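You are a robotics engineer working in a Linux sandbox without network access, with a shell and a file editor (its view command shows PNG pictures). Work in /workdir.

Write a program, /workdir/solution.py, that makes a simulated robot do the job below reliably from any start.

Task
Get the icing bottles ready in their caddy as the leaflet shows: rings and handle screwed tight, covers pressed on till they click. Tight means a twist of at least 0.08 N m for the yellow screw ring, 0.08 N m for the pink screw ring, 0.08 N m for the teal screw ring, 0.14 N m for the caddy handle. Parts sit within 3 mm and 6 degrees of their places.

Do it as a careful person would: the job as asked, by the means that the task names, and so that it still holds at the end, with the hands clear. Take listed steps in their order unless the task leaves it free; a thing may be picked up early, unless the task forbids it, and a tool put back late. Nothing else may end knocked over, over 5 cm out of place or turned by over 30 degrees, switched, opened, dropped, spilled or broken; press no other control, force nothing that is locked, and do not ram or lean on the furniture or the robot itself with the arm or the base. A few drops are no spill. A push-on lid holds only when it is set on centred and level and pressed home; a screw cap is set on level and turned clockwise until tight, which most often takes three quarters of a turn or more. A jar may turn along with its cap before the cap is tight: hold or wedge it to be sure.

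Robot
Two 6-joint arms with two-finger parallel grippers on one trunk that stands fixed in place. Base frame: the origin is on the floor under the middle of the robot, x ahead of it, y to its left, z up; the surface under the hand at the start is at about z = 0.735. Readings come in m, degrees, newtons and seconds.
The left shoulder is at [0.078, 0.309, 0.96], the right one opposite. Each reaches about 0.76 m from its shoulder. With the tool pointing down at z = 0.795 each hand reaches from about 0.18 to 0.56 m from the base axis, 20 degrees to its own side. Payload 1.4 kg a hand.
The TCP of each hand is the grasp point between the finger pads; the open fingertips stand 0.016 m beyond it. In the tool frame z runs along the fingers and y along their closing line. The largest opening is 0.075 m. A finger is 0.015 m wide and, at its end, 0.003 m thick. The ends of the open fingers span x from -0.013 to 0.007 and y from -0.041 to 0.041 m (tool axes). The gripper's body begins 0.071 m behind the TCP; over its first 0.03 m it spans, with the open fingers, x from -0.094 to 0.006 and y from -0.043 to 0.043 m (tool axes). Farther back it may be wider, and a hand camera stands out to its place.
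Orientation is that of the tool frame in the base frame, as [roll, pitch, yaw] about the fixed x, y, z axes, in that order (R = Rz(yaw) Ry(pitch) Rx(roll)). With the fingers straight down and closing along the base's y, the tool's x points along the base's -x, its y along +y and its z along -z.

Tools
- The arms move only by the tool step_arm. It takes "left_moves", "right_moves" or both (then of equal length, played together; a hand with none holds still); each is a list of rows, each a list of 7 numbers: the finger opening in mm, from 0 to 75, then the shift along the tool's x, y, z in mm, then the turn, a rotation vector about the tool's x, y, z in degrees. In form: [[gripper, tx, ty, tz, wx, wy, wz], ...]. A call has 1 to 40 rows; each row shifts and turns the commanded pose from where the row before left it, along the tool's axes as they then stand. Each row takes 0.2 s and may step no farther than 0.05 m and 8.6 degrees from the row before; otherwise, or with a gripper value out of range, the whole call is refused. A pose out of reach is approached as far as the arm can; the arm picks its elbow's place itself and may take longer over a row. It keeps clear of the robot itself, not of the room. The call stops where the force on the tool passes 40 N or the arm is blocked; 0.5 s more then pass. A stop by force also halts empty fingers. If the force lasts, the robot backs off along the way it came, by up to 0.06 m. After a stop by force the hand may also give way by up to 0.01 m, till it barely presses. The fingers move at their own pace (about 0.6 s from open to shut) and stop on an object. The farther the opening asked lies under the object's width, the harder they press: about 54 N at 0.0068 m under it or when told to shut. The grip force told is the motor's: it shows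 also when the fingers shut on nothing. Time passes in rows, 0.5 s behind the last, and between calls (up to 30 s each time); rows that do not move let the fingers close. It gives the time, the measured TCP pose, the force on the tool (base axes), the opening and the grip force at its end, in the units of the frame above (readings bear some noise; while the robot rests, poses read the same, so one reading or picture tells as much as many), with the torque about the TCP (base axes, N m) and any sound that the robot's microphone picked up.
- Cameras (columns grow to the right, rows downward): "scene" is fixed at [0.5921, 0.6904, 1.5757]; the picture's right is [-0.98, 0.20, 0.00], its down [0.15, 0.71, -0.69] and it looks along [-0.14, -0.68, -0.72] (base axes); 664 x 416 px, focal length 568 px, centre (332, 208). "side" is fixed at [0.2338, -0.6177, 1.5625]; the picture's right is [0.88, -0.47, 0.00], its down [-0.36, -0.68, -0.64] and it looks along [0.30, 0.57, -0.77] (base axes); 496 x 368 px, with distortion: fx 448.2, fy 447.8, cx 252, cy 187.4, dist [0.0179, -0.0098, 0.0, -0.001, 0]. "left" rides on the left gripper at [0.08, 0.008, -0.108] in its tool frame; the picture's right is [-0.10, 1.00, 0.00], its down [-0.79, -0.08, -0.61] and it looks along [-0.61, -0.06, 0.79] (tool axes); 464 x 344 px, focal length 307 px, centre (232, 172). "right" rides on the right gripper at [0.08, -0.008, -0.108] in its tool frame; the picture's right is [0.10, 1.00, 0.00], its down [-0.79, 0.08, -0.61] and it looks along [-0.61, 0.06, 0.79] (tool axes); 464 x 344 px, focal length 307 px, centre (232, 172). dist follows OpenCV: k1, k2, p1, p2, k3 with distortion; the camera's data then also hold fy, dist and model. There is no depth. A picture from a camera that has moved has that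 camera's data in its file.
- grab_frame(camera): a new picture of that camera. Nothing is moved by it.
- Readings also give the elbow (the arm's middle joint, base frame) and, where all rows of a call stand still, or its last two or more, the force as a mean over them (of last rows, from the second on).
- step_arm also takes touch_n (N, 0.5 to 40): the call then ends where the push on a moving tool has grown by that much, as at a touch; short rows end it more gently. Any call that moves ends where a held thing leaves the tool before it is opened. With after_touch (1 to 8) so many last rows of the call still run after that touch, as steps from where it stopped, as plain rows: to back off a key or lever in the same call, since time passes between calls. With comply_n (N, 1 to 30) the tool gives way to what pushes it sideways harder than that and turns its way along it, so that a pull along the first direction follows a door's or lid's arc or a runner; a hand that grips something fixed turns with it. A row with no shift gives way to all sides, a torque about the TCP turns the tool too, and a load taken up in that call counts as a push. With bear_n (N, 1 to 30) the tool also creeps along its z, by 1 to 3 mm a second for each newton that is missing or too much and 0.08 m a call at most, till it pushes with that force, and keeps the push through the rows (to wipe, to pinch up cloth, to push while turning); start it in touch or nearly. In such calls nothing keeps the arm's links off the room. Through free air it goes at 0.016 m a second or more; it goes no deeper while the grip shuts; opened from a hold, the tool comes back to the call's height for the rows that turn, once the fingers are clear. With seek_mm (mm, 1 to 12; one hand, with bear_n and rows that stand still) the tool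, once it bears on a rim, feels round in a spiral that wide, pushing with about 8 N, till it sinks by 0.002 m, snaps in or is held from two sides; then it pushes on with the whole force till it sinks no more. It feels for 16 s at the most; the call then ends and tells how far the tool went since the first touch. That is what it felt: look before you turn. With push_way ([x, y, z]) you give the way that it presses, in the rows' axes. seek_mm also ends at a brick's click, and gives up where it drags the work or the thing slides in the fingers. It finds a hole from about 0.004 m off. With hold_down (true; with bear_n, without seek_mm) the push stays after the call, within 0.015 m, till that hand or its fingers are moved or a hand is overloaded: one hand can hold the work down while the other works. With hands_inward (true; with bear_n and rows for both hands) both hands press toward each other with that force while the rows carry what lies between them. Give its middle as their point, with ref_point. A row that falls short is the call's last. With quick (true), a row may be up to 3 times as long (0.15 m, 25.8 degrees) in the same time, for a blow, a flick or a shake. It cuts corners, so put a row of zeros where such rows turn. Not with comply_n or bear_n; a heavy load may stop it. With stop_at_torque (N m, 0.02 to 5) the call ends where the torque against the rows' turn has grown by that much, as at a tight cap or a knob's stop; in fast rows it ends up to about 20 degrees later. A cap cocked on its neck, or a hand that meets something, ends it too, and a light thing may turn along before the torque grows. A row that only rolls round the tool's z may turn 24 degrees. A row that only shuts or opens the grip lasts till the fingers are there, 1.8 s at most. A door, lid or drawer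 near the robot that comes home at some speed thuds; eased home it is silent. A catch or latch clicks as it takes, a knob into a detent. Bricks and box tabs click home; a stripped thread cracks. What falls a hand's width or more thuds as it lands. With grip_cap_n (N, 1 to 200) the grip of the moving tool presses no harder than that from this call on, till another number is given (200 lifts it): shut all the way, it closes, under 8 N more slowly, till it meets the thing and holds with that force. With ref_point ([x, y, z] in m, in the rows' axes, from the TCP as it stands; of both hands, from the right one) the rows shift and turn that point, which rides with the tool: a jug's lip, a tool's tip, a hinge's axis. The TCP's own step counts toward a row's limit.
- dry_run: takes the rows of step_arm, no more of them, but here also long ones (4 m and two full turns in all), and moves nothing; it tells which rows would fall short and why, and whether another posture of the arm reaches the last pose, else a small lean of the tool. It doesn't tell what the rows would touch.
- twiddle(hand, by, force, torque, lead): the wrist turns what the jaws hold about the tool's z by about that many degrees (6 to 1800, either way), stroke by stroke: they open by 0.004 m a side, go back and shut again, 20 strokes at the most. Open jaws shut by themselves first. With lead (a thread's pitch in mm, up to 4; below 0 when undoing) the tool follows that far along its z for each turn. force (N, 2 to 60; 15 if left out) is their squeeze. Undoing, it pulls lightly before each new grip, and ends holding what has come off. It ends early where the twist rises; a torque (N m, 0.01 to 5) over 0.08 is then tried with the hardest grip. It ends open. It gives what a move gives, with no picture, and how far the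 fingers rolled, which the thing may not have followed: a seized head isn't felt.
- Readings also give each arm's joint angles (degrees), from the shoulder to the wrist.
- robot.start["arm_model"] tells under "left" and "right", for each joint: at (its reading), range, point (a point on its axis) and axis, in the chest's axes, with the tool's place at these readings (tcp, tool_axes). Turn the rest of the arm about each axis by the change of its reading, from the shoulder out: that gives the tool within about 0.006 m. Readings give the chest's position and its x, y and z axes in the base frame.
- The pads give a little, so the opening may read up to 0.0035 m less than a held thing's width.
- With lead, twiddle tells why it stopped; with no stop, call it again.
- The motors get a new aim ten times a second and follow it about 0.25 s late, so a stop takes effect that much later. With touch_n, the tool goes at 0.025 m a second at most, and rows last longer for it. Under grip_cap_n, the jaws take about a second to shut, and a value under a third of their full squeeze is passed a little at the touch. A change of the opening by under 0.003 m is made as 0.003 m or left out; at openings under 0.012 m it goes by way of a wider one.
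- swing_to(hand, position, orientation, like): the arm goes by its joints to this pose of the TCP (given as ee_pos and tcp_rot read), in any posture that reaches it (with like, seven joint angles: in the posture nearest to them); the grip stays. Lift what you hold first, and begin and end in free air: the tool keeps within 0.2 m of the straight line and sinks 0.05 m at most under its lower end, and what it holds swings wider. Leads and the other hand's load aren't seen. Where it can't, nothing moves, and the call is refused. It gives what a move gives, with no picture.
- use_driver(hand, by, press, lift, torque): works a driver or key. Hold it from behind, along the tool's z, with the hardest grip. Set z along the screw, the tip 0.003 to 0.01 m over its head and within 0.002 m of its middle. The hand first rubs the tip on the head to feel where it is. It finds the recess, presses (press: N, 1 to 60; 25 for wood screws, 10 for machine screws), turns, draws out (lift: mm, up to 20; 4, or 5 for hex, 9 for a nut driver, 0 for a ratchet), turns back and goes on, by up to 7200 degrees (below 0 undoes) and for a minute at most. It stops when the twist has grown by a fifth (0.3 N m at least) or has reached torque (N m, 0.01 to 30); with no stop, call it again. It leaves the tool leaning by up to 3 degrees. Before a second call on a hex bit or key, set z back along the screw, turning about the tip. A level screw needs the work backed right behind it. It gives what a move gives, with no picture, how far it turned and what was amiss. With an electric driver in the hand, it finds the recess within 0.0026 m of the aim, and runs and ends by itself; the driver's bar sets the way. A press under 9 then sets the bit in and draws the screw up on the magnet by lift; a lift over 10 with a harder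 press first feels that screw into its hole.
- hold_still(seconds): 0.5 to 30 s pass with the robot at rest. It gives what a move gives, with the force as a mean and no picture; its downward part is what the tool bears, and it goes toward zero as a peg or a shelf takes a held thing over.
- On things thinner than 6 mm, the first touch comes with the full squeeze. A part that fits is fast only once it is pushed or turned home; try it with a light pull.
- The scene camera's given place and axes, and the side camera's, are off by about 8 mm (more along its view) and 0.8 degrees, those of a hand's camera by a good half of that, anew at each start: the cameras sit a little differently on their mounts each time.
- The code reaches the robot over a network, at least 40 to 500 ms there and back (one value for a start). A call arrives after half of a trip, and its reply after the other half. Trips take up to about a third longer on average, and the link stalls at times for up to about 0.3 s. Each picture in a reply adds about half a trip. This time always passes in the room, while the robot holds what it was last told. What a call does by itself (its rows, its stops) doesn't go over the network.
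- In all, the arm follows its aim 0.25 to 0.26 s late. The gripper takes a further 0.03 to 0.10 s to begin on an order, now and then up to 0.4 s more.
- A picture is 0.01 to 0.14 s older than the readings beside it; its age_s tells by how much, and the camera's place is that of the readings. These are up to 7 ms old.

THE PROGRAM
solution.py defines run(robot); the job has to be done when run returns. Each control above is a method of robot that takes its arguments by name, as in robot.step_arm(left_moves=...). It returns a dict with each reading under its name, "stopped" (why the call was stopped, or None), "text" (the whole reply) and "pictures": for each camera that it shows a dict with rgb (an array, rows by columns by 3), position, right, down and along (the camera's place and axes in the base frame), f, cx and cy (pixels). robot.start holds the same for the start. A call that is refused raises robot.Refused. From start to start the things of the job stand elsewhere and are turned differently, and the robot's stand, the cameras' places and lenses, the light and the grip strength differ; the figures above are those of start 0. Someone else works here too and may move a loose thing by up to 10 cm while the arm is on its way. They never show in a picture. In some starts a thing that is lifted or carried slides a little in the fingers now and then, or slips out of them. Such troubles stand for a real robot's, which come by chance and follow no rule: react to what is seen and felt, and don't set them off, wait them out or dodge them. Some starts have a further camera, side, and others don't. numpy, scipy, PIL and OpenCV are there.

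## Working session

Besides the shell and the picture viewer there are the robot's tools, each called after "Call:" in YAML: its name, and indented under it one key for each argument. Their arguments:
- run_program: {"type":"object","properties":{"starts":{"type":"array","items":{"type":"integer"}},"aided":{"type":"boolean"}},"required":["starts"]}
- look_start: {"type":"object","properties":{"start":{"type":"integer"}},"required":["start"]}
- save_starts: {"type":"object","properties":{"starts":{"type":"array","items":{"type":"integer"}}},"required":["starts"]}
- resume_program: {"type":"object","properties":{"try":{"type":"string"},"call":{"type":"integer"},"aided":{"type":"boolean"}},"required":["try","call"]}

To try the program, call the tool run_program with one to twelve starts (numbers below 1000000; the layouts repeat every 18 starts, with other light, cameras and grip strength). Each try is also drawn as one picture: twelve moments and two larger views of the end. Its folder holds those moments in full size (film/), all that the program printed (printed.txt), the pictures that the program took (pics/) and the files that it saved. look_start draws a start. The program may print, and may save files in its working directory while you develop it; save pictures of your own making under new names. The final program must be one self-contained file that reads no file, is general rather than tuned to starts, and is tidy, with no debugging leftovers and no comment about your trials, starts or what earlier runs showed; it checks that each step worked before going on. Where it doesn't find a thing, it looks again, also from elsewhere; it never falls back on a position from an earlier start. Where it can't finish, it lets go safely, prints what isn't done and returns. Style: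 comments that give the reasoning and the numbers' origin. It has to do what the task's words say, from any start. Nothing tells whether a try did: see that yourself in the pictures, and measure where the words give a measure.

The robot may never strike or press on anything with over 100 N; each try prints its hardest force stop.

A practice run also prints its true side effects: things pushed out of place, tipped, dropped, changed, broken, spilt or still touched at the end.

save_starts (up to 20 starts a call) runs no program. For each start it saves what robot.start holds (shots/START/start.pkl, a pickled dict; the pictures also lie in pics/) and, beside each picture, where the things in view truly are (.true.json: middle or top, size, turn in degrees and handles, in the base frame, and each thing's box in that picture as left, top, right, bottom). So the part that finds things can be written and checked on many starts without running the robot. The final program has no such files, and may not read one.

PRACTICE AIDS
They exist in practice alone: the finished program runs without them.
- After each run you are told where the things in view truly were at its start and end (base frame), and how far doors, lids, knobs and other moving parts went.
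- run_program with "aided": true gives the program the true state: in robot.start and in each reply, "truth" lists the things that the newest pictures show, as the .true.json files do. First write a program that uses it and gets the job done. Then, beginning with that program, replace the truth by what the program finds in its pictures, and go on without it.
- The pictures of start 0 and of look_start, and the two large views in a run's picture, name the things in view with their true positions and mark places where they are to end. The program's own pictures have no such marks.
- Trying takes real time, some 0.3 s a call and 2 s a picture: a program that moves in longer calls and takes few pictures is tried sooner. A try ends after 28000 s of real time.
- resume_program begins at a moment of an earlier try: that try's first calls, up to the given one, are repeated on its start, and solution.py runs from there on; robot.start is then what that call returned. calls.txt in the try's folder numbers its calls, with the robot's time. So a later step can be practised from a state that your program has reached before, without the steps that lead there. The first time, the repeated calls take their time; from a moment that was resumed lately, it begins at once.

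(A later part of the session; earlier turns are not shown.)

```bash
cd /workdir && ls && wc -l src/*.py && cat mk.sh ed.py && cat src/a_geo.py
```

```text
__pycache__
a1.py
a2.py
a3.py
a4.py
a5.py
a6.py
a7.py
a8.py
ck.py
crop.py
data
dev.py
ed.py
fake.py
h1.py
h2.py
h3.py
h4.py
h5.py
h6.py
k1.py
k2.py
k3.py
k4.py
k5.py
mk.sh
mont.py
old
p0.py
p1.py
p2.py
p3.py
p4.py
p5.py
p6.py
p7.py
p8.py
p9.py
pics
plot.py
r1.py
r2.py
r3.py
r4.py
r5.py
r6.py
r7.py
r8.py
replay.py
runs
s1.py
s2.py
s3.py
s4.py
sh.py
shots
solution.py
src
start0
t1.py
tmp
truths.py
v1.py
v2.py
v3.py
v4.py
v5.py
v6.py
v7.py
v8.py
v9.py
zoom.py
   156 src/a_geo.py
   368 src/b_vis.py
   298 src/c_arm.py
   156 src/d_room.py
   119 src/e_parts.py
    85 src/exp3.py
    18 src/exp4.py
    10 src/exp5.py
    38 src/exp6.py
    59 src/exp7.py
    69 src/exp8.py
    90 src/f_find.py
   188 src/g_survey.py
    11 src/go.py
   237 src/h_plan.py
   446 src/i_work.py
   123 src/j_job.py
    63 src/spy.py
  2534 total
#!/bin/sh
# mk.sh [dev files...]: builds solution.py
cd /workdir; cat src/[a-z]_*.py > solution.py; for f in "$@"; do cat src/$f.py >> solution.py; done; python3 -m py_compile solution.py && wc -l solution.py
def sub(f,*pairs):
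    p=f'/workdir/src/{f}.py'; s=open(p).read()
    for a,b in zip(pairs[::2],pairs[1::2]):
        assert s.count(a)==1,(f,s.count(a),a[:80]); s=s.replace(a,b)
    open(p,'w').write(s)
def fn(f,start,end,new):
    """replace from the line that starts with `start` up to (not incl.) the one that starts with `end` (None: end of file)"""
    p=f'/workdir/src/{f}.py'; s=open(p).read(); assert s.count('\n'+start)==1,(f,start,s.count('\n'+start))
    i=s.index('\n'+start)+1; j=len(s) if end is None else s.index('\n'+end,i)+1
    open(p,'w').write(s[:i]+new+s[j:])
import math
from contextlib import contextmanager
from itertools import combinations, islice

import cv2
import numpy as np
from scipy.spatial import ConvexHull
from scipy.spatial.transform import Rotation

MM = 0.001
DEG = math.pi / 180
TABLE_Z = 0.735
UP = np.array([0.0, 0.0, 1.0])
X, Y, Z = 0, 1, 2


class Trouble(Exception):
    """A step didn't work out; it is tried anew from what a fresh look shows."""


# ---------------------------------------------------------------- poses (4x4, also in stacks)

def unit(v):
    return np.asarray(v, float) / np.linalg.norm(v, axis=-1, keepdims=True)


def norm(v):
    return np.linalg.norm(v, axis=-1)


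def wrap(angle, period=2 * math.pi):
    return (angle + period / 2) % period - period / 2


def shift(x=0, y=0, z=0):
    T = np.zeros(np.broadcast(x, y, z).shape + (4, 4)) + np.eye(4)
    T[..., X, 3], T[..., Y, 3], T[..., Z, 3] = x, y, z
    return T


def turn(axis, angle):
    T = np.zeros(np.shape(angle) + (4, 4)) + np.eye(4)
    i, j = (axis + 1) % 3, (axis + 2) % 3
    T[..., i, i] = T[..., j, j] = np.cos(angle)
    T[..., j, i] = np.sin(angle)
    T[..., i, j] = -T[..., j, i]
    return T


def nudge(step):
    """The pose for a shift and a rotation vector."""
    T = shift(*step[:3])
    T[:3, :3] = cv2.Rodrigues(np.asarray(step[3:], float))[0]
    return T


def step_of(T):
    """The shift and the rotation vector of a pose."""
    return np.concatenate([T[..., :3, 3], Rotation.from_matrix(T[..., :3, :3]).as_rotvec()], -1)


def inv(T):
    return np.linalg.inv(T)


def apply(T, points):
    origin = T[..., :3, 3] if np.ndim(points) == 1 else T[..., None, :3, 3]
    return np.asarray(points) @ T[..., :3, :3].swapaxes(-1, -2) + origin


def grid(*axes):
    """Every combination of the given values, as one flat array per axis."""
    return [a.ravel() for a in np.meshgrid(*axes, indexing="ij")]


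def bearing(v):
    return np.arctan2(v[..., Y], v[..., X])


TOOL_DOWN = turn(Y, math.pi)


def leaning(heading, lean):
    """The tool with its closing line level and its fingers leaning from straight down toward heading."""
    return turn(Z, heading) @ turn(Y, -np.asarray(lean)) @ TOOL_DOWN


# ---------------------------------------------------------------- the arms' kinematics

# Link sizes and joint ranges as robot.start["arm_model"] gives them.
UPPER, FORE, FORE_BEND = 0.264, math.hypot(0.245, 0.06), math.atan2(0.06, 0.245)
LOW = np.radians([-148, -88, 2, -88, 2, -118])
HIGH = np.radians([173, 118, 175, 88, 178, 118])
TURRET, SHOULDER, ELBOW, PITCH, SWING, ROLL = range(6)


class Chain:
    """An arm's six joints. side is 1 for the right arm and -1 for the left."""

    def __init__(self, side):
        self.side, self.base, self.zero = side, shift(0.06, -0.3 * side, 0.96), np.zeros(6)
        self.tcp = np.array([-0.044, 0, -0.1663])

    def links(self, q):
        """The frames after each joint, and last the tool's."""
        s, q = self.side, q + self.zero
        frames = [self.base @ turn(Z, s * q[..., 0])]
        for link in (shift(0.02) @ turn(Y, q[..., 1]),
                     shift(0, 0, UPPER) @ turn(Y, q[..., 2] - math.pi / 2),
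                     shift(0.245, 0, 0.06) @ turn(Y, q[..., 3] - math.pi / 2),
                     shift(0, 0, -0.074) @ turn(X, -s * (q[..., 4] - math.pi / 2)),
                     turn(Z, -s * q[..., 5]),
                     shift(*self.tcp) @ TOOL_DOWN):
            frames.append(frames[-1] @ link)
        return frames

    def fk(self, q):
        return self.links(q)[-1]

    def ik(self, T):
        """Joint angles for a tool pose, elbow up; NaN where it is out of reach."""
        T = inv(self.base) @ T
        w = apply(T, self.tcp)
        azimuth = bearing(w)
        M = turn(Z, -azimuth) @ T @ TOOL_DOWN
        pitch = np.arctan2(M[..., 0, 2], M[..., 2, 2])
        swing = -np.arcsin(np.clip(M[..., 1, 2], -1, 1))
        roll = np.arctan2(M[..., 1, 0], M[..., 1, 1])
        out, up = norm(w[..., :2]) - 0.02 + 0.074 * np.sin(pitch), w[..., Z] + 0.074 * np.cos(pitch)
        c = (out ** 2 + up ** 2 - UPPER ** 2 - FORE ** 2) / (2 * UPPER * FORE)
        bend = np.arccos(np.where(np.abs(c) <= 1, c, np.nan))
        shoulder = np.arctan2(out, up) - np.arctan2(FORE * np.sin(bend), UPPER + FORE * np.cos(bend))
        elbow, s = bend + FORE_BEND, self.side
        q = [s * azimuth, shoulder, elbow, math.pi + pitch - shoulder - elbow, math.pi / 2 - s * swing, -s * roll]
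        return np.stack(q, -1) - self.zero

    def twists(self, q):
        """Motion of the tool per radian of each joint: rows 0-2 the shift at the origin, rows 3-5 the turn."""
        frames, s = self.links(q), self.side
        axes = np.array([k * f[:3, i] for f, i, k in zip(frames, (Z, Y, Y, Y, X, Z), (s, 1, 1, 1, -s, -s))])
        return np.vstack([np.cross([f[:3, 3] for f in frames[:6]], axes).T, axes.T])

    def jacobian(self, q, point):
        """Shift of a point that rides on the tool (rows 0-2) and turn (rows 3-5), per radian of each joint."""
        twists = self.twists(q)
        return np.vstack([twists[:3] + np.cross(twists[3:].T, point).T, twists[3:]])


def joint_room(q):
    """How far the nearest joint is from its limit, or the elbow from straight (rad); below 0 if out of reach."""
    # The wrist's pitch lags more and more over the last degrees of its range, so these don't count.
    high = HIGH - 5 * DEG * (np.arange(6) == PITCH)
    room = np.minimum(np.minimum(q - LOW, high - q).min(-1), (q[..., ELBOW] - FORE_BEND - 8 * DEG) / 2)
    return np.nan_to_num(room, nan=-1.0)
```

```bash
cd /workdir && cat src/c_arm.py src/d_room.py
```

```text
# ---------------------------------------------------------------- the hand

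FULL_OPENING = 75 * MM
# The point between the pads (mm, tool axes) that is put on a part's axis: well inside the pads for a bottle, and
# 7 to 9 mm above the lowest corner of the fingers for things that are taken close over the table. At the edge of
# the arm's reach the fingertips alone have to do.
DEEP, SHALLOW, TIP, BRINK = (-4, 0, 2), (0.5, 0, 9), (2, 0, 13), (4.2, 0, 18.6)
PADS = np.multiply(SHALLOW, MM)
# A finger's outline as (x, thickness, z) in the tool's axes, mm, measured in the hand cameras' pictures.
FINGER_EDGE = [(-56.2, 2.7, -40), (-39.4, 1.55, -22), (-18, 0.1, 1.9), (-4.85, 0, 15.9), (6, 0, 16), (6, 2.8, 16),
               (6.1, 7.55, -11), (6.3, 23.25, -49)]
FINGER_TIP = [(x, t, z) for xs, thick, z in (((-5, 6), 2.8, 16), ((-29.5, 6), 7.6, -11)) for x in xs for t in (0, thick)]
FINGER_ROOT = ([(x, t, -10) for x in (-29, 6.3) for t in (-0.3, 7.9)] + [(6.3, 23.5, -49), (-66, 2, -49)]
               + [(x, t, -72) for x in (-94, 6.3) for t in (-0.3, 23.5)])
PALM = Piece([(x, y, z) for x in (-94, 7) for y in (-48, 48) for z in (-61, -100)], None)


def hand_shape(opening):
    shape = [PALM]
    for s in (1, -1):
        edge, tip, root = ((np.array(points) + (0, opening / MM / 2, 0)) * (1, s, 1)
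                           for points in (FINGER_EDGE[::s], FINGER_TIP, FINGER_ROOT))
        shape += [Piece(edge, "dark", line=True), Piece(tip, "dark"), Piece(root, None)]
    return shape


def camera_mount(side):
    along = unit([-0.6093, 0.0595 * side, 0.7907])
    right = unit(np.cross(along, UP))
    T = shift(0.08, -0.008 * side, -0.108)
    T[:3, :3] = np.column_stack([right, np.cross(along, right), along])
    return T


# For keeping clear of things the hand is a set of balls (x, y, z, radius). A finger is filled row by row:
# (z, x of its back edge, thickness). The palm, wrist and camera are drawn a few mm larger than they are.
FINGER_BALLS = MM * np.array([
    (x, thick / 2, z, thick / 2)
    for z, back, thick in ((14.6, -5, 2.8), (9, -11.5, 4), (2, -18, 5.2), (-5, -24, 6.4), (-12, -30, 8), (-22, -39, 12),
                           (-35, -51, 17.5), (-49, -68, 23))
    for x in np.linspace(6 - thick / 2, back + thick / 2, math.ceil((6 - back - thick) / max(8.2, 1.2 * thick)) + 1)])
BODY_BALLS = MM * np.array(
    [(x, y, -81, 23) for x in (-74, -44, -14) for y in (-28, 0, 28)]
    + [(x, y, z, 12) for x in (-84, -4) for y in (-38, 38) for z in (-71, -90)]
    + [(-44, 0, z, 36) for z in (-120, -155, -190)]
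    + [(x, 0, -120, 14) for x in (10, 35, 60)] + [(87, y, -117, 14) for y in (-7, 7)])


def finger_balls(opening):
    return np.vstack([(FINGER_BALLS + (0, opening / 2, 0, 0)) * (1, s, 1, 1) for s in (1, -1)])


def carried(T, balls):
    points = apply(T, balls[:, :3])
    return np.concatenate([points, np.broadcast_to(balls[:, 3:], points.shape[:-1] + (1,))], -1)


def arm_balls(chain, q):
    """Balls that cover the arm from the elbow to the palm."""
    frames = chain.links(q)
    forearm = np.array([(x, 0, 0.06, 0.045) for x in (0.02, 0.08, 0.135, 0.19, 0.245)])
    wrist = np.array([(0, 0, -0.04, 0.04), (0, 0, -0.074, 0.04)])
    return np.concatenate([carried(frames[2], forearm), carried(frames[3], wrist), carried(frames[6], BODY_BALLS)], -2)


# ---------------------------------------------------------------- moving one arm

# Friction lets each joint rest anywhere within a band about its command, and a moving joint trails at the band's edge.
# The band's middle and half width, from commands set against readings: a constant part, and a part per N m of load.
BAND_MIDDLE = np.radians([(0, -0.16, -0.12, -0.05, 0, 0), (0, -0.014, 0, 0.16, 0, 0)])
BAND = np.radians([(0.45, 0.51, 1.12, 1.13, 1.05, 0.84), (0, 0.128, 0, 0.29, 0, 0)])
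STIFFNESS = np.array([80.0, 80, 80, 10, 10, 10])
# Behind the motor, whose angle is read, each link has some play and sags under its weight (rad per N m).
PLAY = np.radians([0.185, 0.08, 0.015, 0.04, 0.135, 0.08])
SAG = np.radians([0, 0.066, 0.083, 0.344, 0.14, 0])
LINK_WEIGHTS = ((1, 13.7, (0, 0, 0.13)), (2, 9.8, (0.12, 0, 0.05)), (3, 4.4, (0, 0, -0.05)), (4, 3.9, (0, 0, -0.01)),
                (5, 5.9, (-0.005, 0, -0.08)))
ROW_SHIFT, ROW_TURN = 45 * MM, 8.2 * DEG


def weight_torques(chain, q):
    frames, twists = chain.links(q), chain.twists(q)
    torque = np.zeros(6)
    for k, weight, centre in LINK_WEIGHTS:
        torque[:k + 1] += (twists.T @ np.r_[-UP, np.cross(apply(frames[k], centre), -UP)])[:k + 1] * weight
    return torque


def stretch(chain, q):
    """How far the wrist is from the arm's upright axis, in units of 0.33 m."""
    return norm((chain.links(q)[3] - chain.base)[..., :2, 3]) / 0.33


def paced(chain, path, speed=1.0):
    """One posture a row along a path, starting gently and ending slowly so that no joint coasts past its aim."""
    frames = chain.links(path)
    steps = step_of(inv(frames[6][:-1]) @ frames[6][1:])
    joint_steps = np.abs(np.diff(path, axis=0)) / (10 * DEG)
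    # A stretched arm has more inertia and swings on after a stop, so its big joints go slower.
    big = np.maximum(norm(np.diff(frames[3][:, :3, 3], axis=0)) / ROW_SHIFT, joint_steps[:, :PITCH].max(1) / 1.5)
    rows = np.max([norm(steps[:, :3]) / ROW_SHIFT, norm(steps[:, 3:]) / ROW_TURN, joint_steps.max(1),
                   big * stretch(chain, path[1:]) ** 2 * min(1, 1.5 * speed)], 0)
    run = np.r_[0, np.cumsum(rows + 1e-9)]
    for n in range(1, 400):
        k = np.arange(n)
        strides = np.minimum(0.9 * speed, np.minimum(0.3 * 2.0 ** np.minimum(k, 9), 0.04 * 2.3 ** np.minimum(k[::-1], 9)))
        if strides.sum() >= run[-1]:
            break
    at = np.cumsum(strides) / strides.sum() * run[-1]
    return np.column_stack([np.interp(at, run, joint) for joint in path.T])


class Arm:
    """One arm, steered joint by joint. q and T are the posture and the tool's pose as they truly are, not as read."""

    def __init__(self, robot, hand, side):
        self.robot, self.hand, self.side = robot, hand, side
        self.chain, self.plain = TrueChain(side), Chain(side)
        self.camera, self.gain = Frame(camera_mount(side), mm=(3, 3, 6), deg=0.4), np.ones(3)
        self.play, self.more_lag = np.zeros(6), np.zeros((2, 6))
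        self.opening, self.load, self.load_width, self.sure, self.stopped = FULL_OPENING, None, 0.0, False, False
        self.partner, self.goal, self.bad_goals = None, None, []
        self.take_in(robot.start, np.eye(4))
        self.command = self.plain.fk(self.read)

    def take_in(self, reply, fix, reversal=None):
        """Note a reply. fix: what pictures added to the tool's pose. reversal: reading and play where joints last turned back."""
        self.reply, self.width = reply, reply[self.hand + "_width"]
        T = shift(*reply[self.hand + "_ee_pos"])
        T[:3, :3] = Rotation.from_euler("xyz", reply[self.hand + "_tcp_rot"], degrees=True).as_matrix()
        self.read = self.plain.ik(T)
        if reversal is not None:
            self.play = np.clip(reversal[1] - (self.read - reversal[0]), -PLAY, PLAY)
        self.q = self.read + self.play + SAG * weight_torques(self.plain, self.read)
        self.tool = Frame(fix, Posture(self.chain, self.q), hand_shape(self.width), mm=1.0, deg=0.15)
        if self.load:
            self.load.parent.parent = self.tool

    @property
    def T(self):
        return self.tool.T

    @property
    def in_hand(self):
        return self.load.parent.local @ self.load.local

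    @property
    def force(self):
        return np.array(self.reply[self.hand + "_contact_force"])

    def send(self, goals, **options):
        """Command tool poses, one a row. Rows are relative and the robot rounds them, so their rounded sum is kept."""
        rows = []
        for goal in goals:
            step = step_of(inv(self.command) @ goal)
            for left in range(max(1, math.ceil(max(norm(step[:3]) / 0.049, norm(step[3:]) / (8.5 * DEG)))), 0, -1):
                step = step_of(inv(self.command) @ goal) / left
                row = np.r_[(step[:3] / MM).round(1), (step[3:] / DEG).round(2)]
                rows.append([self.opening / MM] + row.tolist())
                self.command = self.command @ nudge(row * np.repeat([MM, DEG], 3))
        for first in range(0, len(rows), 40):
            try:
                reply = self.robot.step_arm(**{self.hand + "_moves": rows[first:first + 40]}, **options)
            except self.robot.Refused as refusal:
                self.stopped = True
                self.finish(self.robot.hold_still(seconds=0.5), None)
                raise Trouble(f"a move was refused: {refusal}")
            self.stopped = bool(reply["stopped"]) or "out of reach" in reply["text"]
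            if self.stopped:
                break
        return reply

    def finish(self, reply, reversal):
        self.take_in(reply, self.tool.local, reversal)
        if self.stopped:
            # A stop moves the commands of both hands to about where they are.
            self.partner.take_in(reply, self.partner.tool.local)
            for arm in (self, self.partner):
                arm.command, arm.sure = arm.plain.fk(arm.read), False

    def drive(self, postures, bear=0.0, learn=False, **options):
        """Go through postures, one a row, each joint commanded ahead by its lag. Returns whether nothing stopped it.

        bear is a downward force (N), for all rows or for each. With learn, what each joint ends short by is added to its lag.
        """
        if not self.sure:
            self.pin_command()
        q, read, play, way = self.q, self.read, self.play, np.zeros(6)
        reversal, commands = np.array([read, play]), []
        point = apply(inv(self.T), self.load.middle) if self.load else PADS
        lifts = (self.load.weight if self.load else 0) - np.broadcast_to(bear, len(postures))
        for goal, lift in zip(postures, lifts):
            # Starting or reversing a joint costs more error than a thirtieth of a degree gains.
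            asked = ((goal - q) * way > 0) | (np.abs(goal - q) > 0.03 * DEG)
            new_way = np.where(asked, np.sign(goal - q), way)
            reversal = np.where(new_way != way, [read, play], reversal)
            way, q, play = new_way, np.where(asked, goal, q), np.where(asked, -PLAY * new_way, play)
            torque = weight_torques(self.plain, q)
            read = q - SAG * torque - play
            middle = read + BAND_MIDDLE[0] + BAND_MIDDLE[1] * torque
            middle += lift * self.plain.jacobian(q, apply(self.plain.fk(q), point))[Z] / STIFFNESS
            lag = way * (BAND[0] + BAND[1] * np.abs(torque)) + ((way < 0) * self.more_lag[0] + (way > 0) * self.more_lag[1])
            commands.append(middle + lag)
        # Left at the edge of its band a joint slips on by fits, so the command ends well inside it.
        commands = np.clip(commands + [middle + 0.3 * lag] * 2, LOW + DEG, HIGH - DEG)
        commands[:, ELBOW] = np.maximum(commands[:, ELBOW], FORE_BEND + 3 * DEG)
        self.finish(self.send(self.plain.fk(commands), **options), reversal)
        if learn and not self.stopped:
            self.more_lag += np.clip(read - self.read, -0.6 * DEG, 0.6 * DEG) * np.array([way < 0, way > 0])
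        return not self.stopped

    def pin_command(self):
        """Command the present posture absolutely, after which the commanded pose is known exactly."""
        T = self.plain.fk(self.read)
        orientation = Rotation.from_matrix(T[:3, :3]).as_euler("xyz", degrees=True)
        try:
            reply = self.robot.swing_to(hand=self.hand, position=T[:3, 3].tolist(), orientation=orientation.tolist(),
                                        like=np.degrees(np.insert(self.read, 2, 0)).tolist())
        except self.robot.Refused:
            return
        self.command, self.sure, self.stopped = T, True, bool(reply["stopped"])
        self.finish(reply, (self.read, self.play))

    def aversion(self, q):
        """A cost for postures that are like one in which the present step has gone wrong."""
        return sum(2.0 * (np.abs(q - bad).max(-1) < 15 * DEG) for bad in self.bad_goals)

    def joints_for(self, T):
        return self.chain.ik(T @ inv(self.tool.local))

    def go(self, poses, speed, **options):
        """Take the tool straight from pose to pose, or as far as the arm reaches."""
        path = [self.T]
        for T in np.reshape(poses, (-1, 4, 4)):
            step = step_of(inv(path[-1]) @ T)
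            n = math.ceil(max(norm(step[:3]) / (10 * MM), norm(step[3:]) / (3 * DEG), 1))
            path += [path[-1] @ nudge(step * k / n) for k in range(1, n + 1)]
        path = self.joints_for(np.array(path))
        path = path[np.cumsum(np.isnan(path).any(1)) == 0]
        return len(path) > 1 and self.drive(paced(self.chain, path, speed), **options)

    def press(self, force):
        """Bear down on what is between the pads, gradually, and ease off again."""
        ramp_up = np.linspace(0, force, 2 + math.ceil(force / 4))[1:]
        forces = np.r_[ramp_up, force, force, ramp_up[::-1], 0]
        return self.drive([self.q] * len(forces), forces)

    def plan_drop(self, goal, point):
        """The turn of each joint that takes a point on the tool to where the goal has it, by shoulder and wrist alone."""
        joints, q = [SHOULDER, PITCH, SWING, ROLL], self.q.copy()
        for _ in range(3):
            T = self.chain.fk(q) @ self.tool.local
            miss = np.r_[apply(goal, point) - apply(T, point), step_of(goal @ inv(T))[5]]
            q[joints] += np.linalg.solve(self.chain.jacobian(q, apply(T, point))[np.ix_([0, 1, 2, 5], joints)], miss)
        return q - self.q

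    def line_up(self, goal, point, tolerance):
        """Set the wrist so that lowering the shoulder alone will take a point on the tool to its goal.

        The big joints move in jumps worth some millimetres. The wrist's land within 0.1 degree after a short run-up.
        """
        way = np.zeros(6)
        for _ in range(6):
            change = self.plan_drop(goal, point) * (np.arange(6) >= PITCH)
            lever = norm(self.chain.jacobian(self.q, apply(self.T, point))[:2].T)
            change *= np.abs(change) * np.maximum(lever, 0.04) > tolerance
            if not change.any():
                return True
            way = np.where(way == 0, np.sign(change), way)
            back = np.where(change == 0, 0, way * np.minimum(way * change - DEG, 0))
            run_up = [back / 2, back, back] * bool(back.any())
            ease = [back + (change - back) * k for k in (0.04, 0.4, 0.75, 0.92, 1)]
            if not self.drive(self.q + np.array(run_up + ease), learn=True):
                break
        return False

    def drop(self, goal, point, **options):
        """Lower the shoulder alone until the point is level with its goal."""
        change = self.plan_drop(goal, point) * (np.arange(6) == SHOULDER)
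        return self.drive(paced(self.chain, self.q + np.array([0 * change, change]), 0.1), **options)

    def settle(self):
        """Wait until the arm has stopped swinging."""
        for _ in range(4):
            before = self.T
            self.take_in(self.robot.hold_still(seconds=0.5), self.tool.local, (self.read, self.play))
            if norm((self.T - before)[:3, 3]) < 0.5 * MM:
                break

    def set_fingers(self, opening, **options):
        self.opening = opening
        self.finish(self.send([self.command] * 3, **options), (self.read, self.play))

    def snap(self):
        data = self.robot.grab_frame(camera=self.hand)["pictures"][self.hand]
        return Picture(data, Rider(self.camera, self.tool), [self.tool], self.gain)


# ---------------------------------------------------------------- keeping clear of things

FAR = 0.05
# The robot itself refuses to bring its arms nearer to each other than about 55 mm between these balls.
ARM_GAP = 0.075


def gap_to_posts(balls, posts):
    """The least gap, up to FAR, between each set of balls and the posts.

    A post is a prism on the table over a line with a margin round it: (x0, y0, x1, y1, margin, z of its top).
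    """
    x, y, z, radius = balls.reshape(-1, 4).T
    gap = np.full(len(x), FAR)
    for x0, y0, x1, y1, margin, top in posts:
        ex, ey = x1 - x0, y1 - y0
        span = margin + radius + FAR
        near = np.nonzero((z - radius < top + FAR) & (np.abs(x - x0 - ex / 2) < span + abs(ex) / 2)
                          & (np.abs(y - y0 - ey / 2) < span + abs(ey) / 2))[0]
        dx, dy, above = x[near] - x0, y[near] - y0, z[near] - top
        t = np.clip((dx * ex + dy * ey) / (ex * ex + ey * ey + 1e-12), 0, 1)
        beside = np.hypot(dx - t * ex, dy - t * ey) - margin
        distance = np.where((beside > 0) & (above > 0), np.hypot(beside, above), np.maximum(beside, above))
        gap[near] = np.minimum(gap[near], distance - radius[near])
    return gap.reshape(balls.shape[:-1]).min(-1)


def height(balls):
    return (balls[..., Z] - balls[..., 3]).min(-1) - TABLE_Z


def gap_between(balls, fixed):
    gap = np.full(balls.shape[:-2], np.inf)
    for ball in fixed:
        gap = np.minimum(gap, (norm(balls[..., :3] - ball[:3]) - balls[..., 3]).min(-1) - ball[3])
    return gap


def bulk_of(arm, q=None):
    """Balls that cover an arm with its fingers and its load, as it stands or in given postures."""
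    q = arm.q if q is None else q
    held = [carried(arm.in_hand, arm.load.balls)] if arm.load else []
    return np.concatenate([arm_balls(arm.chain, q), carried(arm.chain.fk(q), np.vstack([finger_balls(max(arm.width, arm.opening))] + held))], -2)


def between(a, b):
    return np.linspace(a, b, math.ceil(np.abs(b - a).max() / (2 * DEG)) + 2)


def raised(chain, q, level):
    """The postures that lift the tool straight up to a level, drawn in toward the shoulder where reach runs out."""
    T, path = chain.fk(q), [q]
    need = min(joint_room(q), 3 * DEG) - DEG
    inward = unit((chain.base - T)[:3, 3] * (1, 1, 0)) * np.arange(0, 0.03, 0.001)[:, None]
    count = math.ceil((level - T[Z, 3]) / 0.01)
    for rise in [(level - T[Z, 3]) / max(count, 1)] * count:
        options = shift(inward[:, X], inward[:, Y], rise) @ T
        postures = chain.ik(options)
        good = np.nonzero(joint_room(postures) >= need)[0]
        if not len(good):
            break
        T = options[good[0]]
        path.append(postures[good[0]])


# The robot's own stand: the slab that carries the arms, the post behind its middle, and the two shoulders.
STAND = [(0.07, -0.36, 0.07, 0.36, 0.1, 0.89), (0, -0.05, 0, 0.05, 0.1, 2.0), (0.07, 0.3, 0.07, 0.3, 0.055, 1.02),
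         (0.07, -0.3, 0.07, -0.3, 0.055, 1.02)]
# Until the table has been looked over: anything up to 0.145 m tall may stand on it, the leaflets begin 0.7 m ahead,
# and there are taller things off to the right.
UNSEEN = [(0.5, -1, 0.5, 1, 0.4, 0.88), (0.95, -1, 0.95, 1, 0.25, 1.1), (0.2, -0.68, 0.6, -0.68, 0.2, 0.94)]


class Room:
    """The arms and what stands round them."""

    def __init__(self, robot):
        self.arms = [Arm(robot, "left", -1), Arm(robot, "right", 1)]
        for arm, partner in zip(self.arms, self.arms[::-1]):
            arm.partner = partner
        self.parts, self.fixtures, self.free_table, self.margin = [], None, None, 45 * MM
        self.doubts = []

    @property
    def bodies(self):
        return self.parts + [arm.tool for arm in self.arms]

    def posts(self, but=()):
        if self.fixtures is None:
            return STAND + UNSEEN
        but = list(but) + [arm.load for arm in self.arms]
        # The heights of things well beyond the parts aren't known, so the arms keep out of there.
        places = np.array([part.middle for part in self.parts])
        far, right = max(0.7, places[:, X].max() + 0.035) + 0.25, min(-0.5, places[:, Y].min() - 0.14) - 0.2
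        walls = [(far, -1, far, 1, 0.25, 1.1), (0.2, right, 0.6, right, 0.2, 0.94)]
        return STAND + walls + self.fixtures + self.doubts + [post for part in self.parts if part not in but for post in part.posts]

    def clearance(self, arm, q):
        balls = bulk_of(arm, q)
        return np.minimum(gap_to_posts(balls, self.posts()), height(balls))

    def home(self, arm):
        """A posture out of the other arm's way, high over the table's corner."""
        return arm.plain.ik(shift(0.27, -0.42 * arm.side, 1.02) @ leaning(-0.5 * arm.side, 0))

    def route(self, arm, goal):
        """Up, across and down, as low as is clear. Posts have no overhangs, so the way up from a clear pose is clear."""
        if np.isnan(goal).any():
            raise Trouble(f"the {arm.hand} arm doesn't reach there")
        routes, arm.goal = [], goal
        for level in min(arm.T[Z, 3], arm.chain.fk(goal)[Z, 3]) + np.arange(0, 0.4, 0.02):
            up, down = raised(arm.chain, arm.q, level), raised(arm.chain, goal, level)
            across = between(up[-1], down[-1])
            routes.append((self.clearance(arm, across).min(), [leg for leg in (up, across, down[::-1]) if len(leg) > 1]))
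            if routes[-1][0] >= self.margin:
                break
        widest = max(gap for gap, _ in routes)
        if widest < 0.3 * self.margin:
            raise Trouble(f"no clear way for the {arm.hand} arm")
        return next(legs for gap, legs in routes if gap >= min(self.margin, widest - 2 * MM))

    def apart(self, arm, postures):
        """Whether an arm keeps clear of the other one in all these postures."""
        return gap_between(bulk_of(arm, postures), bulk_of(arm.partner)).min() > ARM_GAP

    def make_way(self, arm, postures):
        if not self.apart(arm, postures):
            self.follow(arm.partner, self.route(arm.partner, self.home(arm.partner)))

    def travel(self, arm, goal):
        legs = self.route(arm, goal)
        self.make_way(arm, np.vstack(legs))
        self.follow(arm, legs)

    def follow(self, arm, legs):
        arm.more_lag[:], arm.tool.local = 0, np.eye(4)
        for leg in legs:
            if not arm.drive(paced(arm.chain, leg, 0.6 if arm.load else 1)):
                raise Trouble(f"the {arm.hand} arm was stopped on its way: {arm.reply['stopped']}")
        if stretch(arm.chain, arm.q) > 1.25:
            arm.settle()

    def views(self, arm, target, row, distances):
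        """Clear postures in which a point shows at a row of the hand's picture, with the camera's place in each."""
        heading, zenith, distance = grid(np.arange(0, 360, 10) * DEG, np.arange(-10, 86, 6) * DEG, distances)
        ray = arm.camera.local[:3, :3] @ unit([0, (row - 172) / 307, 1])
        T = leaning(heading, zenith - math.atan2(-ray[X], ray[Z]))
        eyes = target - apply(T, ray) * distance[:, None]
        T[:, :3, 3] = eyes - apply(T, arm.camera.local[:3, 3])
        q = arm.chain.ik(T)
        good = joint_room(q) > 5 * DEG
        good[good] = self.clearance(arm, q[good]) > self.margin
        return q[good], eyes[good]
```

```bash
cd /workdir && cat src/h_plan.py
```

```text
# ---------------------------------------------------------------- choosing how to hold a part

# Grips across each kind: how far along its axis, the part's width there (mm) and the point of the pads.
GRIPS = {
    "bottle": [(62, 44, DEEP)],
    "nozzle": [(12.5, 18, SHALLOW), (8, 18.1, TIP)],
    "ring": [(11.5, 32.4, SHALLOW), (4.5, 32.4, SHALLOW), (8, 32.4, TIP)],
    "cover": [(11.5, 24.3, SHALLOW), (5, 24.3, TIP), (17, 23.3, TIP), (23, 20, BRINK)],
    "handle": [(149, 29.8, SHALLOW), (149, 29.8, TIP), (105, 11.9, SHALLOW), (105, 11.9, TIP), (45, 11.9, TIP)],
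    "brush": [(56, 11.6, SHALLOW), (78, 11.4, SHALLOW), (58, 11.6, TIP)],
}
# The rests in which a part may be put down on its way, to be taken anew.
WAY_RESTS = {"bottle": (0, 1), "nozzle": (0,), "ring": (0, 2), "cover": (0, 1), "handle": (0,), "brush": (1,)}
FINGER_GAP = 7 * MM
# Costs are about 1 for an easy pose and 4 for a tight one; putting a part down on the way costs this much more.
DETOUR = 2.5


def about(part, angles):
    """Clockwise turns about the upright through a part's middle."""
    axis = shift(*part.middle)
    return axis @ turn(Z, -np.asarray(angles)) @ inv(axis)


def has_slid(arm):
    """Whether a small part has moved so far across its axis that the pads have it only by their edges."""
    slip = arm.load.parent.local[:3, 3] - PADS
    return arm.load.kind != "bottle" and norm(np.cross(slip, arm.in_hand[:3, Z])) > 5.5 * MM


class Holds:
    """Poses of the tool relative to a part, up to a turn about the part's axis, with the part's width between the pads."""

    def __init__(self, part, holder=None):
        holds = [(shift(0, 0, along * MM) @ leaning(0, lean), width * MM, pad)
                 for along, width, pad in GRIPS[part.kind] for lean in np.arange(-180, 180, 4) * DEG]
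        if part.kind == "cover":
            # Held by its ends, a cover can be taken with the hand leaning across it.
            holds += [(shift(0, 0, part.length / 2) @ turn(X, math.pi / 2), part.length, pad) for pad in (TIP, BRINK)]
        holds = [(pose @ shift(*np.multiply(pad, -MM)), width, {TIP: 2, BRINK: 10}.get(pad, 0)) for pose, width, pad in holds]
        holds = [(pose, width, cost) for pose, width, cost in holds if gap_between(carried(pose, BODY_BALLS), part.balls) > 3 * MM
                 and gap_between(carried(pose, finger_balls(width)), part.balls[part.balls[:, 3] > 0.75 * width]) > 3 * MM]
        if holder:
            # A part that is held as planned but for a few millimetres can go where it was planned to.
            planned = inv(shift(*PADS) @ part.local)
            slip = step_of(inv(shift(*PADS)) @ part.parent.local)
            near = norm(slip[:3]) < 6 * MM and norm(slip[3:]) < 12 * DEG
            holds += [(planned, holder.width, 8 if near else 60), (inv(holder.in_hand), holder.width, 0)]
        self.poses, self.width, self.cost = (np.array(column) for column in zip(*holds))
        self.shaky = (np.arange(len(holds)) >= len(holds) - 2) * bool(holder and has_slid(holder))
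        self.square = part.kind == "bottle"


def pose_costs(arm, tools, widths, posts, lift):
    """How awkward each tool pose is, with the fingers open round a part; infinite if it can't be had or lifted from."""
    q = arm.chain.ik(tools)
    cost, room = np.full(len(q), np.inf), joint_room(q)
    rows = room > 2 * DEG
    room[rows] = np.minimum(room[rows], joint_room(arm.chain.ik(shift(0, 0, lift) @ tools[rows])) + DEG)
    for width in set(widths):
        rows = np.nonzero((room > 2 * DEG) & (widths == width))[0]
        bulk, fingers = arm_balls(arm.chain, q[rows]), carried(tools[rows], finger_balls(width + 2 * FINGER_GAP))
        above = (height(bulk) > 2 * MM) & (height(fingers) > 0.5 * MM)
        rows, bulk, fingers = rows[above], bulk[above], fingers[above]
        gap = np.min([gap_to_posts(np.concatenate([bulk, fingers], 1), posts), height(bulk) + 2 * MM,
                      gap_to_posts(bulk, STAND) - 15 * MM], 0)
        lean = np.arccos(-tools[rows, Z, Z])
        cost[rows] = (np.where(gap > 2.5 * MM, 5 / (1 + (gap / (6 * MM)) ** 2), np.inf) + 3 / (1 + (room[rows] / (5 * DEG)) ** 2)
                      + (lean / (45 * DEG)) ** 2 + 8 * tools[rows, Z, Y] ** 2 + arm.aversion(q[rows]))
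    return cost


class Grips:
    """Every way in which either arm can hold a part at each of some spots. local is the part's pose at a spot.

    A thorough search goes in finer steps, and lets the closing line slope by up to 41 degrees instead of 21.
    """

    def __init__(self, room, holds, spots, local, posts, lift, allowed=True, thorough=False):
        step, slope = (2, 0.66) if thorough else (10, 0.36)
        tools = local @ turn(Z, np.arange(0, 360, 90 if holds.square else step) * DEG) @ holds.poses[:, None]
        self.hold, spin = np.nonzero((np.abs(tools[..., Z, Y]) < slope) & (tools[..., Z, Z] < 0.1) & np.reshape(allowed, (-1, 1)))
        self.tools, self.holds = spots[:, None] @ tools[self.hold, spin], holds
        self.cost = self.costs_with(room, posts, lift, self.tools)

    def costs_with(self, room, posts, lift, tools):
        widths = np.tile(self.holds.width[self.hold], len(tools))
        cost = [pose_costs(arm, tools.reshape(-1, 4, 4), widths, posts, lift) for arm in room.arms]
        return np.reshape(cost, (2,) + tools.shape[:2]) + self.holds.cost[self.hold] / 2

    def by_hold(self):
        """The least cost for each arm, spot and hold."""
        return np.stack([self.cost[..., self.hold == k].min(-1, initial=np.inf) for k in range(len(self.holds.width))], -1)

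    def best(self, arm, hold, spot_costs=0):
        """The cost and the tool pose of the best way for one arm and hold, counting a further cost for each spot."""
        cost = np.where(self.hold == hold, self.cost[arm] + np.reshape(spot_costs, (-1, 1)), np.inf)
        return (cost.min(), self.tools[np.unravel_index(cost.argmin(), cost.shape)]) if cost.size else (np.inf, None)


def free_spots(room, part, rest):
    """Spots in the open, within easy reach, for a part in one of its rests."""
    local, period = RESTS[part.kind][rest]
    cells = cells_in((0.27, -0.36), (0.63, 0.37), 0.03)
    gap = gap_to_posts(np.column_stack([cells, np.full(len(cells), 0.03)])[:, None], room.posts([part]))
    cells = cells[np.argsort(-gap + 0.02 * norm(cells[:, :2] - (0.42, 0)))[:140]]
    which, yaw = grid(np.arange(len(cells)), np.arange(0, max(period, 1), 15 if period < 360 else 20) * DEG)
    grip = apply(local, UP * GRIPS[part.kind][0][0] * MM)
    spots = shift(*cells[which].T) @ turn(Z, yaw) @ shift(*-grip[:2])
    balls = carried(spots @ local, part.balls)
    i, j = np.moveaxis(np.clip((balls[..., :2] - WORK_AREA[0]) / CELL, 0, np.array(room.free_table.shape) - 1).astype(int), -1, 0)
    good = (room.free_table[i, j] > balls[..., 3] + 0.02).all(1) & (gap_to_posts(balls, room.posts([part])) > 0.02)
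    # Of many spots a spread-out few will do.
    kept = np.unique(which[good])
    return spots[good & np.isin(which, kept[::math.ceil(len(kept) / 30) or 1])]


def way_stops(room, part, holds):
    return {rest: Grips(room, holds, free_spots(room, part, rest), RESTS[part.kind][rest][0], room.posts([part]), 0.015)
            for rest in WAY_RESTS[part.kind]}


class Plan:
    """The cheapest way from where a part is to its seat, if need be by way of places on the table.

    For a part that lies free it gives the arm, the tool's pose and the width to grip; for a held part the tool's pose
    at which to let go, and whether that is at the seat (rest is None) or on the table.
    """

    def __init__(self, room, part, seat):
        holder = next((arm for arm in room.arms if arm.load is part), None)
        holds = Holds(part, holder)
        final = seat.grips(room, holds)
        onward = final.by_hold()[:, 0]
        if holder:
            start = np.full(onward.shape, np.inf)
            start[room.arms.index(holder), -2:] = 0
        else:
            pull = 0.04 if part.kind == "brush" else 0.015
            beneath = seat.stack if part.rest is None else []
            # If there is no other way, a small part is taken askew: the closing pads turn it square.
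            for thorough, skew in [(False, 0), (True, 0)] + [(True, skew) for skew in (20, -20, 30, -30) if part.length < 0.04]:
                squared = about(part, skew * DEG) @ part.T
                here = Grips(room, holds, np.eye(4)[None], squared, room.posts([part] + beneath), pull, thorough=thorough)
                start = here.by_hold()[:, 0]
                if start.min() < (12 if thorough else 3):
                    break
        ends = [(final, 0, None)]
        if (start + onward).min() > DETOUR + 2.5:
            stops = way_stops(room, part, holds)
            costs = {rest: stop.by_hold() for rest, stop in stops.items()}
            for _ in range(3):
                values = {rest: (cost + onward[:, None]).min((0, 2)) + DETOUR for rest, cost in costs.items()}
                for rest, cost in costs.items():
                    onward = np.minimum(onward, (cost + values[rest][:, None]).min(1, initial=np.inf))
            ends += [(stops[rest], values[rest], rest) for rest in stops]
        self.cost = (start + onward).min()
        if np.isinf(self.cost):
            raise Trouble(f"no way was found to take the {part.name} to its place")
        index, hold = np.unravel_index((start + onward).argmin(), start.shape)
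        self.arm, self.width = room.arms[index], holds.width[hold]
        (_, self.tool), self.rest = min(((grips.best(index, hold, value), rest) for grips, value, rest in ends), key=lambda end: end[0][0])
        self.then = self.tool @ inv(holds.poses[hold])
        if not holder:
            self.tool = here.best(index, hold)[1]
            self.in_hand = inv(self.tool) @ squared


class PlanAside:
    """The easiest place on the table for a held part that is given up."""

    def __init__(self, room, arm):
        holds = Holds(arm.load, arm)
        ends = [(grips.best(room.arms.index(arm), len(holds.width) - 1), rest) for rest, grips in way_stops(room, arm.load, holds).items()]
        (cost, self.tool), self.rest = min(ends, key=lambda end: end[0][0])
        if np.isinf(cost):
            raise Trouble(f"no place was found to put the {arm.load.name} down")
        self.then = self.tool @ arm.in_hand


# For each kind, in mm over the foot of what bears it: where its foot comes to rest when it is set on, the top of what it
# has to be lowered past, and where the close fit begins.
LEVELS = {"bottle": (POCKET_FLOOR, CADDY_TOP, CADDY_TOP), "nozzle": (94, 102, 102), "ring": (92, 127.7, 95),
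          "cover": (100.5, 127.7, 108), "handle": (35.4, 42, 42), "brush": (POCKET_FLOOR, CADDY_TOP, CADDY_TOP)}
# The threads: how far they turn from being set on to their end (deg), and how far they draw the part down (mm).
THREADS = {"ring": (1695, 8.6), "handle": (1440, 5.4)}
FIRST_STROKE = 50 * DEG


class Seat(Frame):
    """Where a part belongs, on the caddy or on a bottle. It is lowered into it from depth above; the close fit begins at rim.

    stack is what stands beneath it. fast tells that the part needs no more screwing or pressing.
    """

    def __init__(self, part, parent, at=(0, 0), stack=()):
        level, top, rim = np.multiply(LEVELS[part.kind], MM)
        super().__init__(shift(*np.multiply(at, MM), level), parent)
        self.part, self.depth, self.rim, self.stack = part, top - level, rim - level, list(stack)
        self.thread, self.travel = np.multiply(THREADS.get(part.kind, (0, 0)), (DEG, MM))
        self.turned, self.fast = 0.0, False

    @property
    def filled(self):
        return self.part.parent is self

    def grips(self, room, holds):
        """The fingers have to stay above the part's foot, and a hand near level can't be lined up by its wrist."""
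        fingers = carried(holds.poses, finger_balls(0.02))
        upright = (-holds.poses[:, Z, Z] > (-0.1 if self.part.kind == "handle" else 0.4)) & (np.abs(holds.poses[:, Z, Y]) < 0.2)
        allowed = upright & ((fingers[..., Z] - fingers[..., 3]).min(1) > 0.5 * MM)
        posts, lift = room.posts([self.part] + self.stack), self.depth + 0.01
        grips = Grips(room, holds, self.T[None], np.eye(4), posts, lift, allowed)
        if self.thread:
            # What is screwed on gets its first turn in the same grip, so that the thread has it when the fingers open.
            for angle in (FIRST_STROKE / 2, FIRST_STROKE):
                turned = self.T @ turn(Z, -angle) @ inv(self.T) @ grips.tools
                grips.cost = np.maximum(grips.cost, grips.costs_with(room, posts, 0, turned))
        grips.cost += 12 * holds.shaky[grips.hold]
        return grips


def seats_in_order(parts):
    """The leaflet's steps: bottles, nozzles, rings, covers, handle, brush. Nozzles and covers fit any bottle."""
    kinds = {kind: [part for part in parts if part.kind == kind] for kind in RESTS}
    caddy, bottles = kinds["caddy"][0], {part.colour: part for part in kinds["bottle"]}
    # The far bottle is served first, while nothing yet stands on those before it.
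    colours = sorted(bottles, key=lambda colour: -apply(caddy.T, np.r_[POCKETS[colour], 0] * MM)[X])
    seats = [Seat(bottles[colour], caddy, POCKETS[colour]) for colour in colours]
    stacks = [[bottles[colour]] for colour in colours]
    for layer in (kinds["nozzle"], sorted(kinds["ring"], key=lambda ring: colours.index(ring.colour)), kinds["cover"]):
        for part, stack in zip(layer, stacks):
            seats.append(Seat(part, stack[0], stack=stack))
            stack.append(part)
    return seats + [Seat(kinds["handle"][0], caddy), Seat(kinds["brush"][0], caddy, BRUSH_HOLE)]
```

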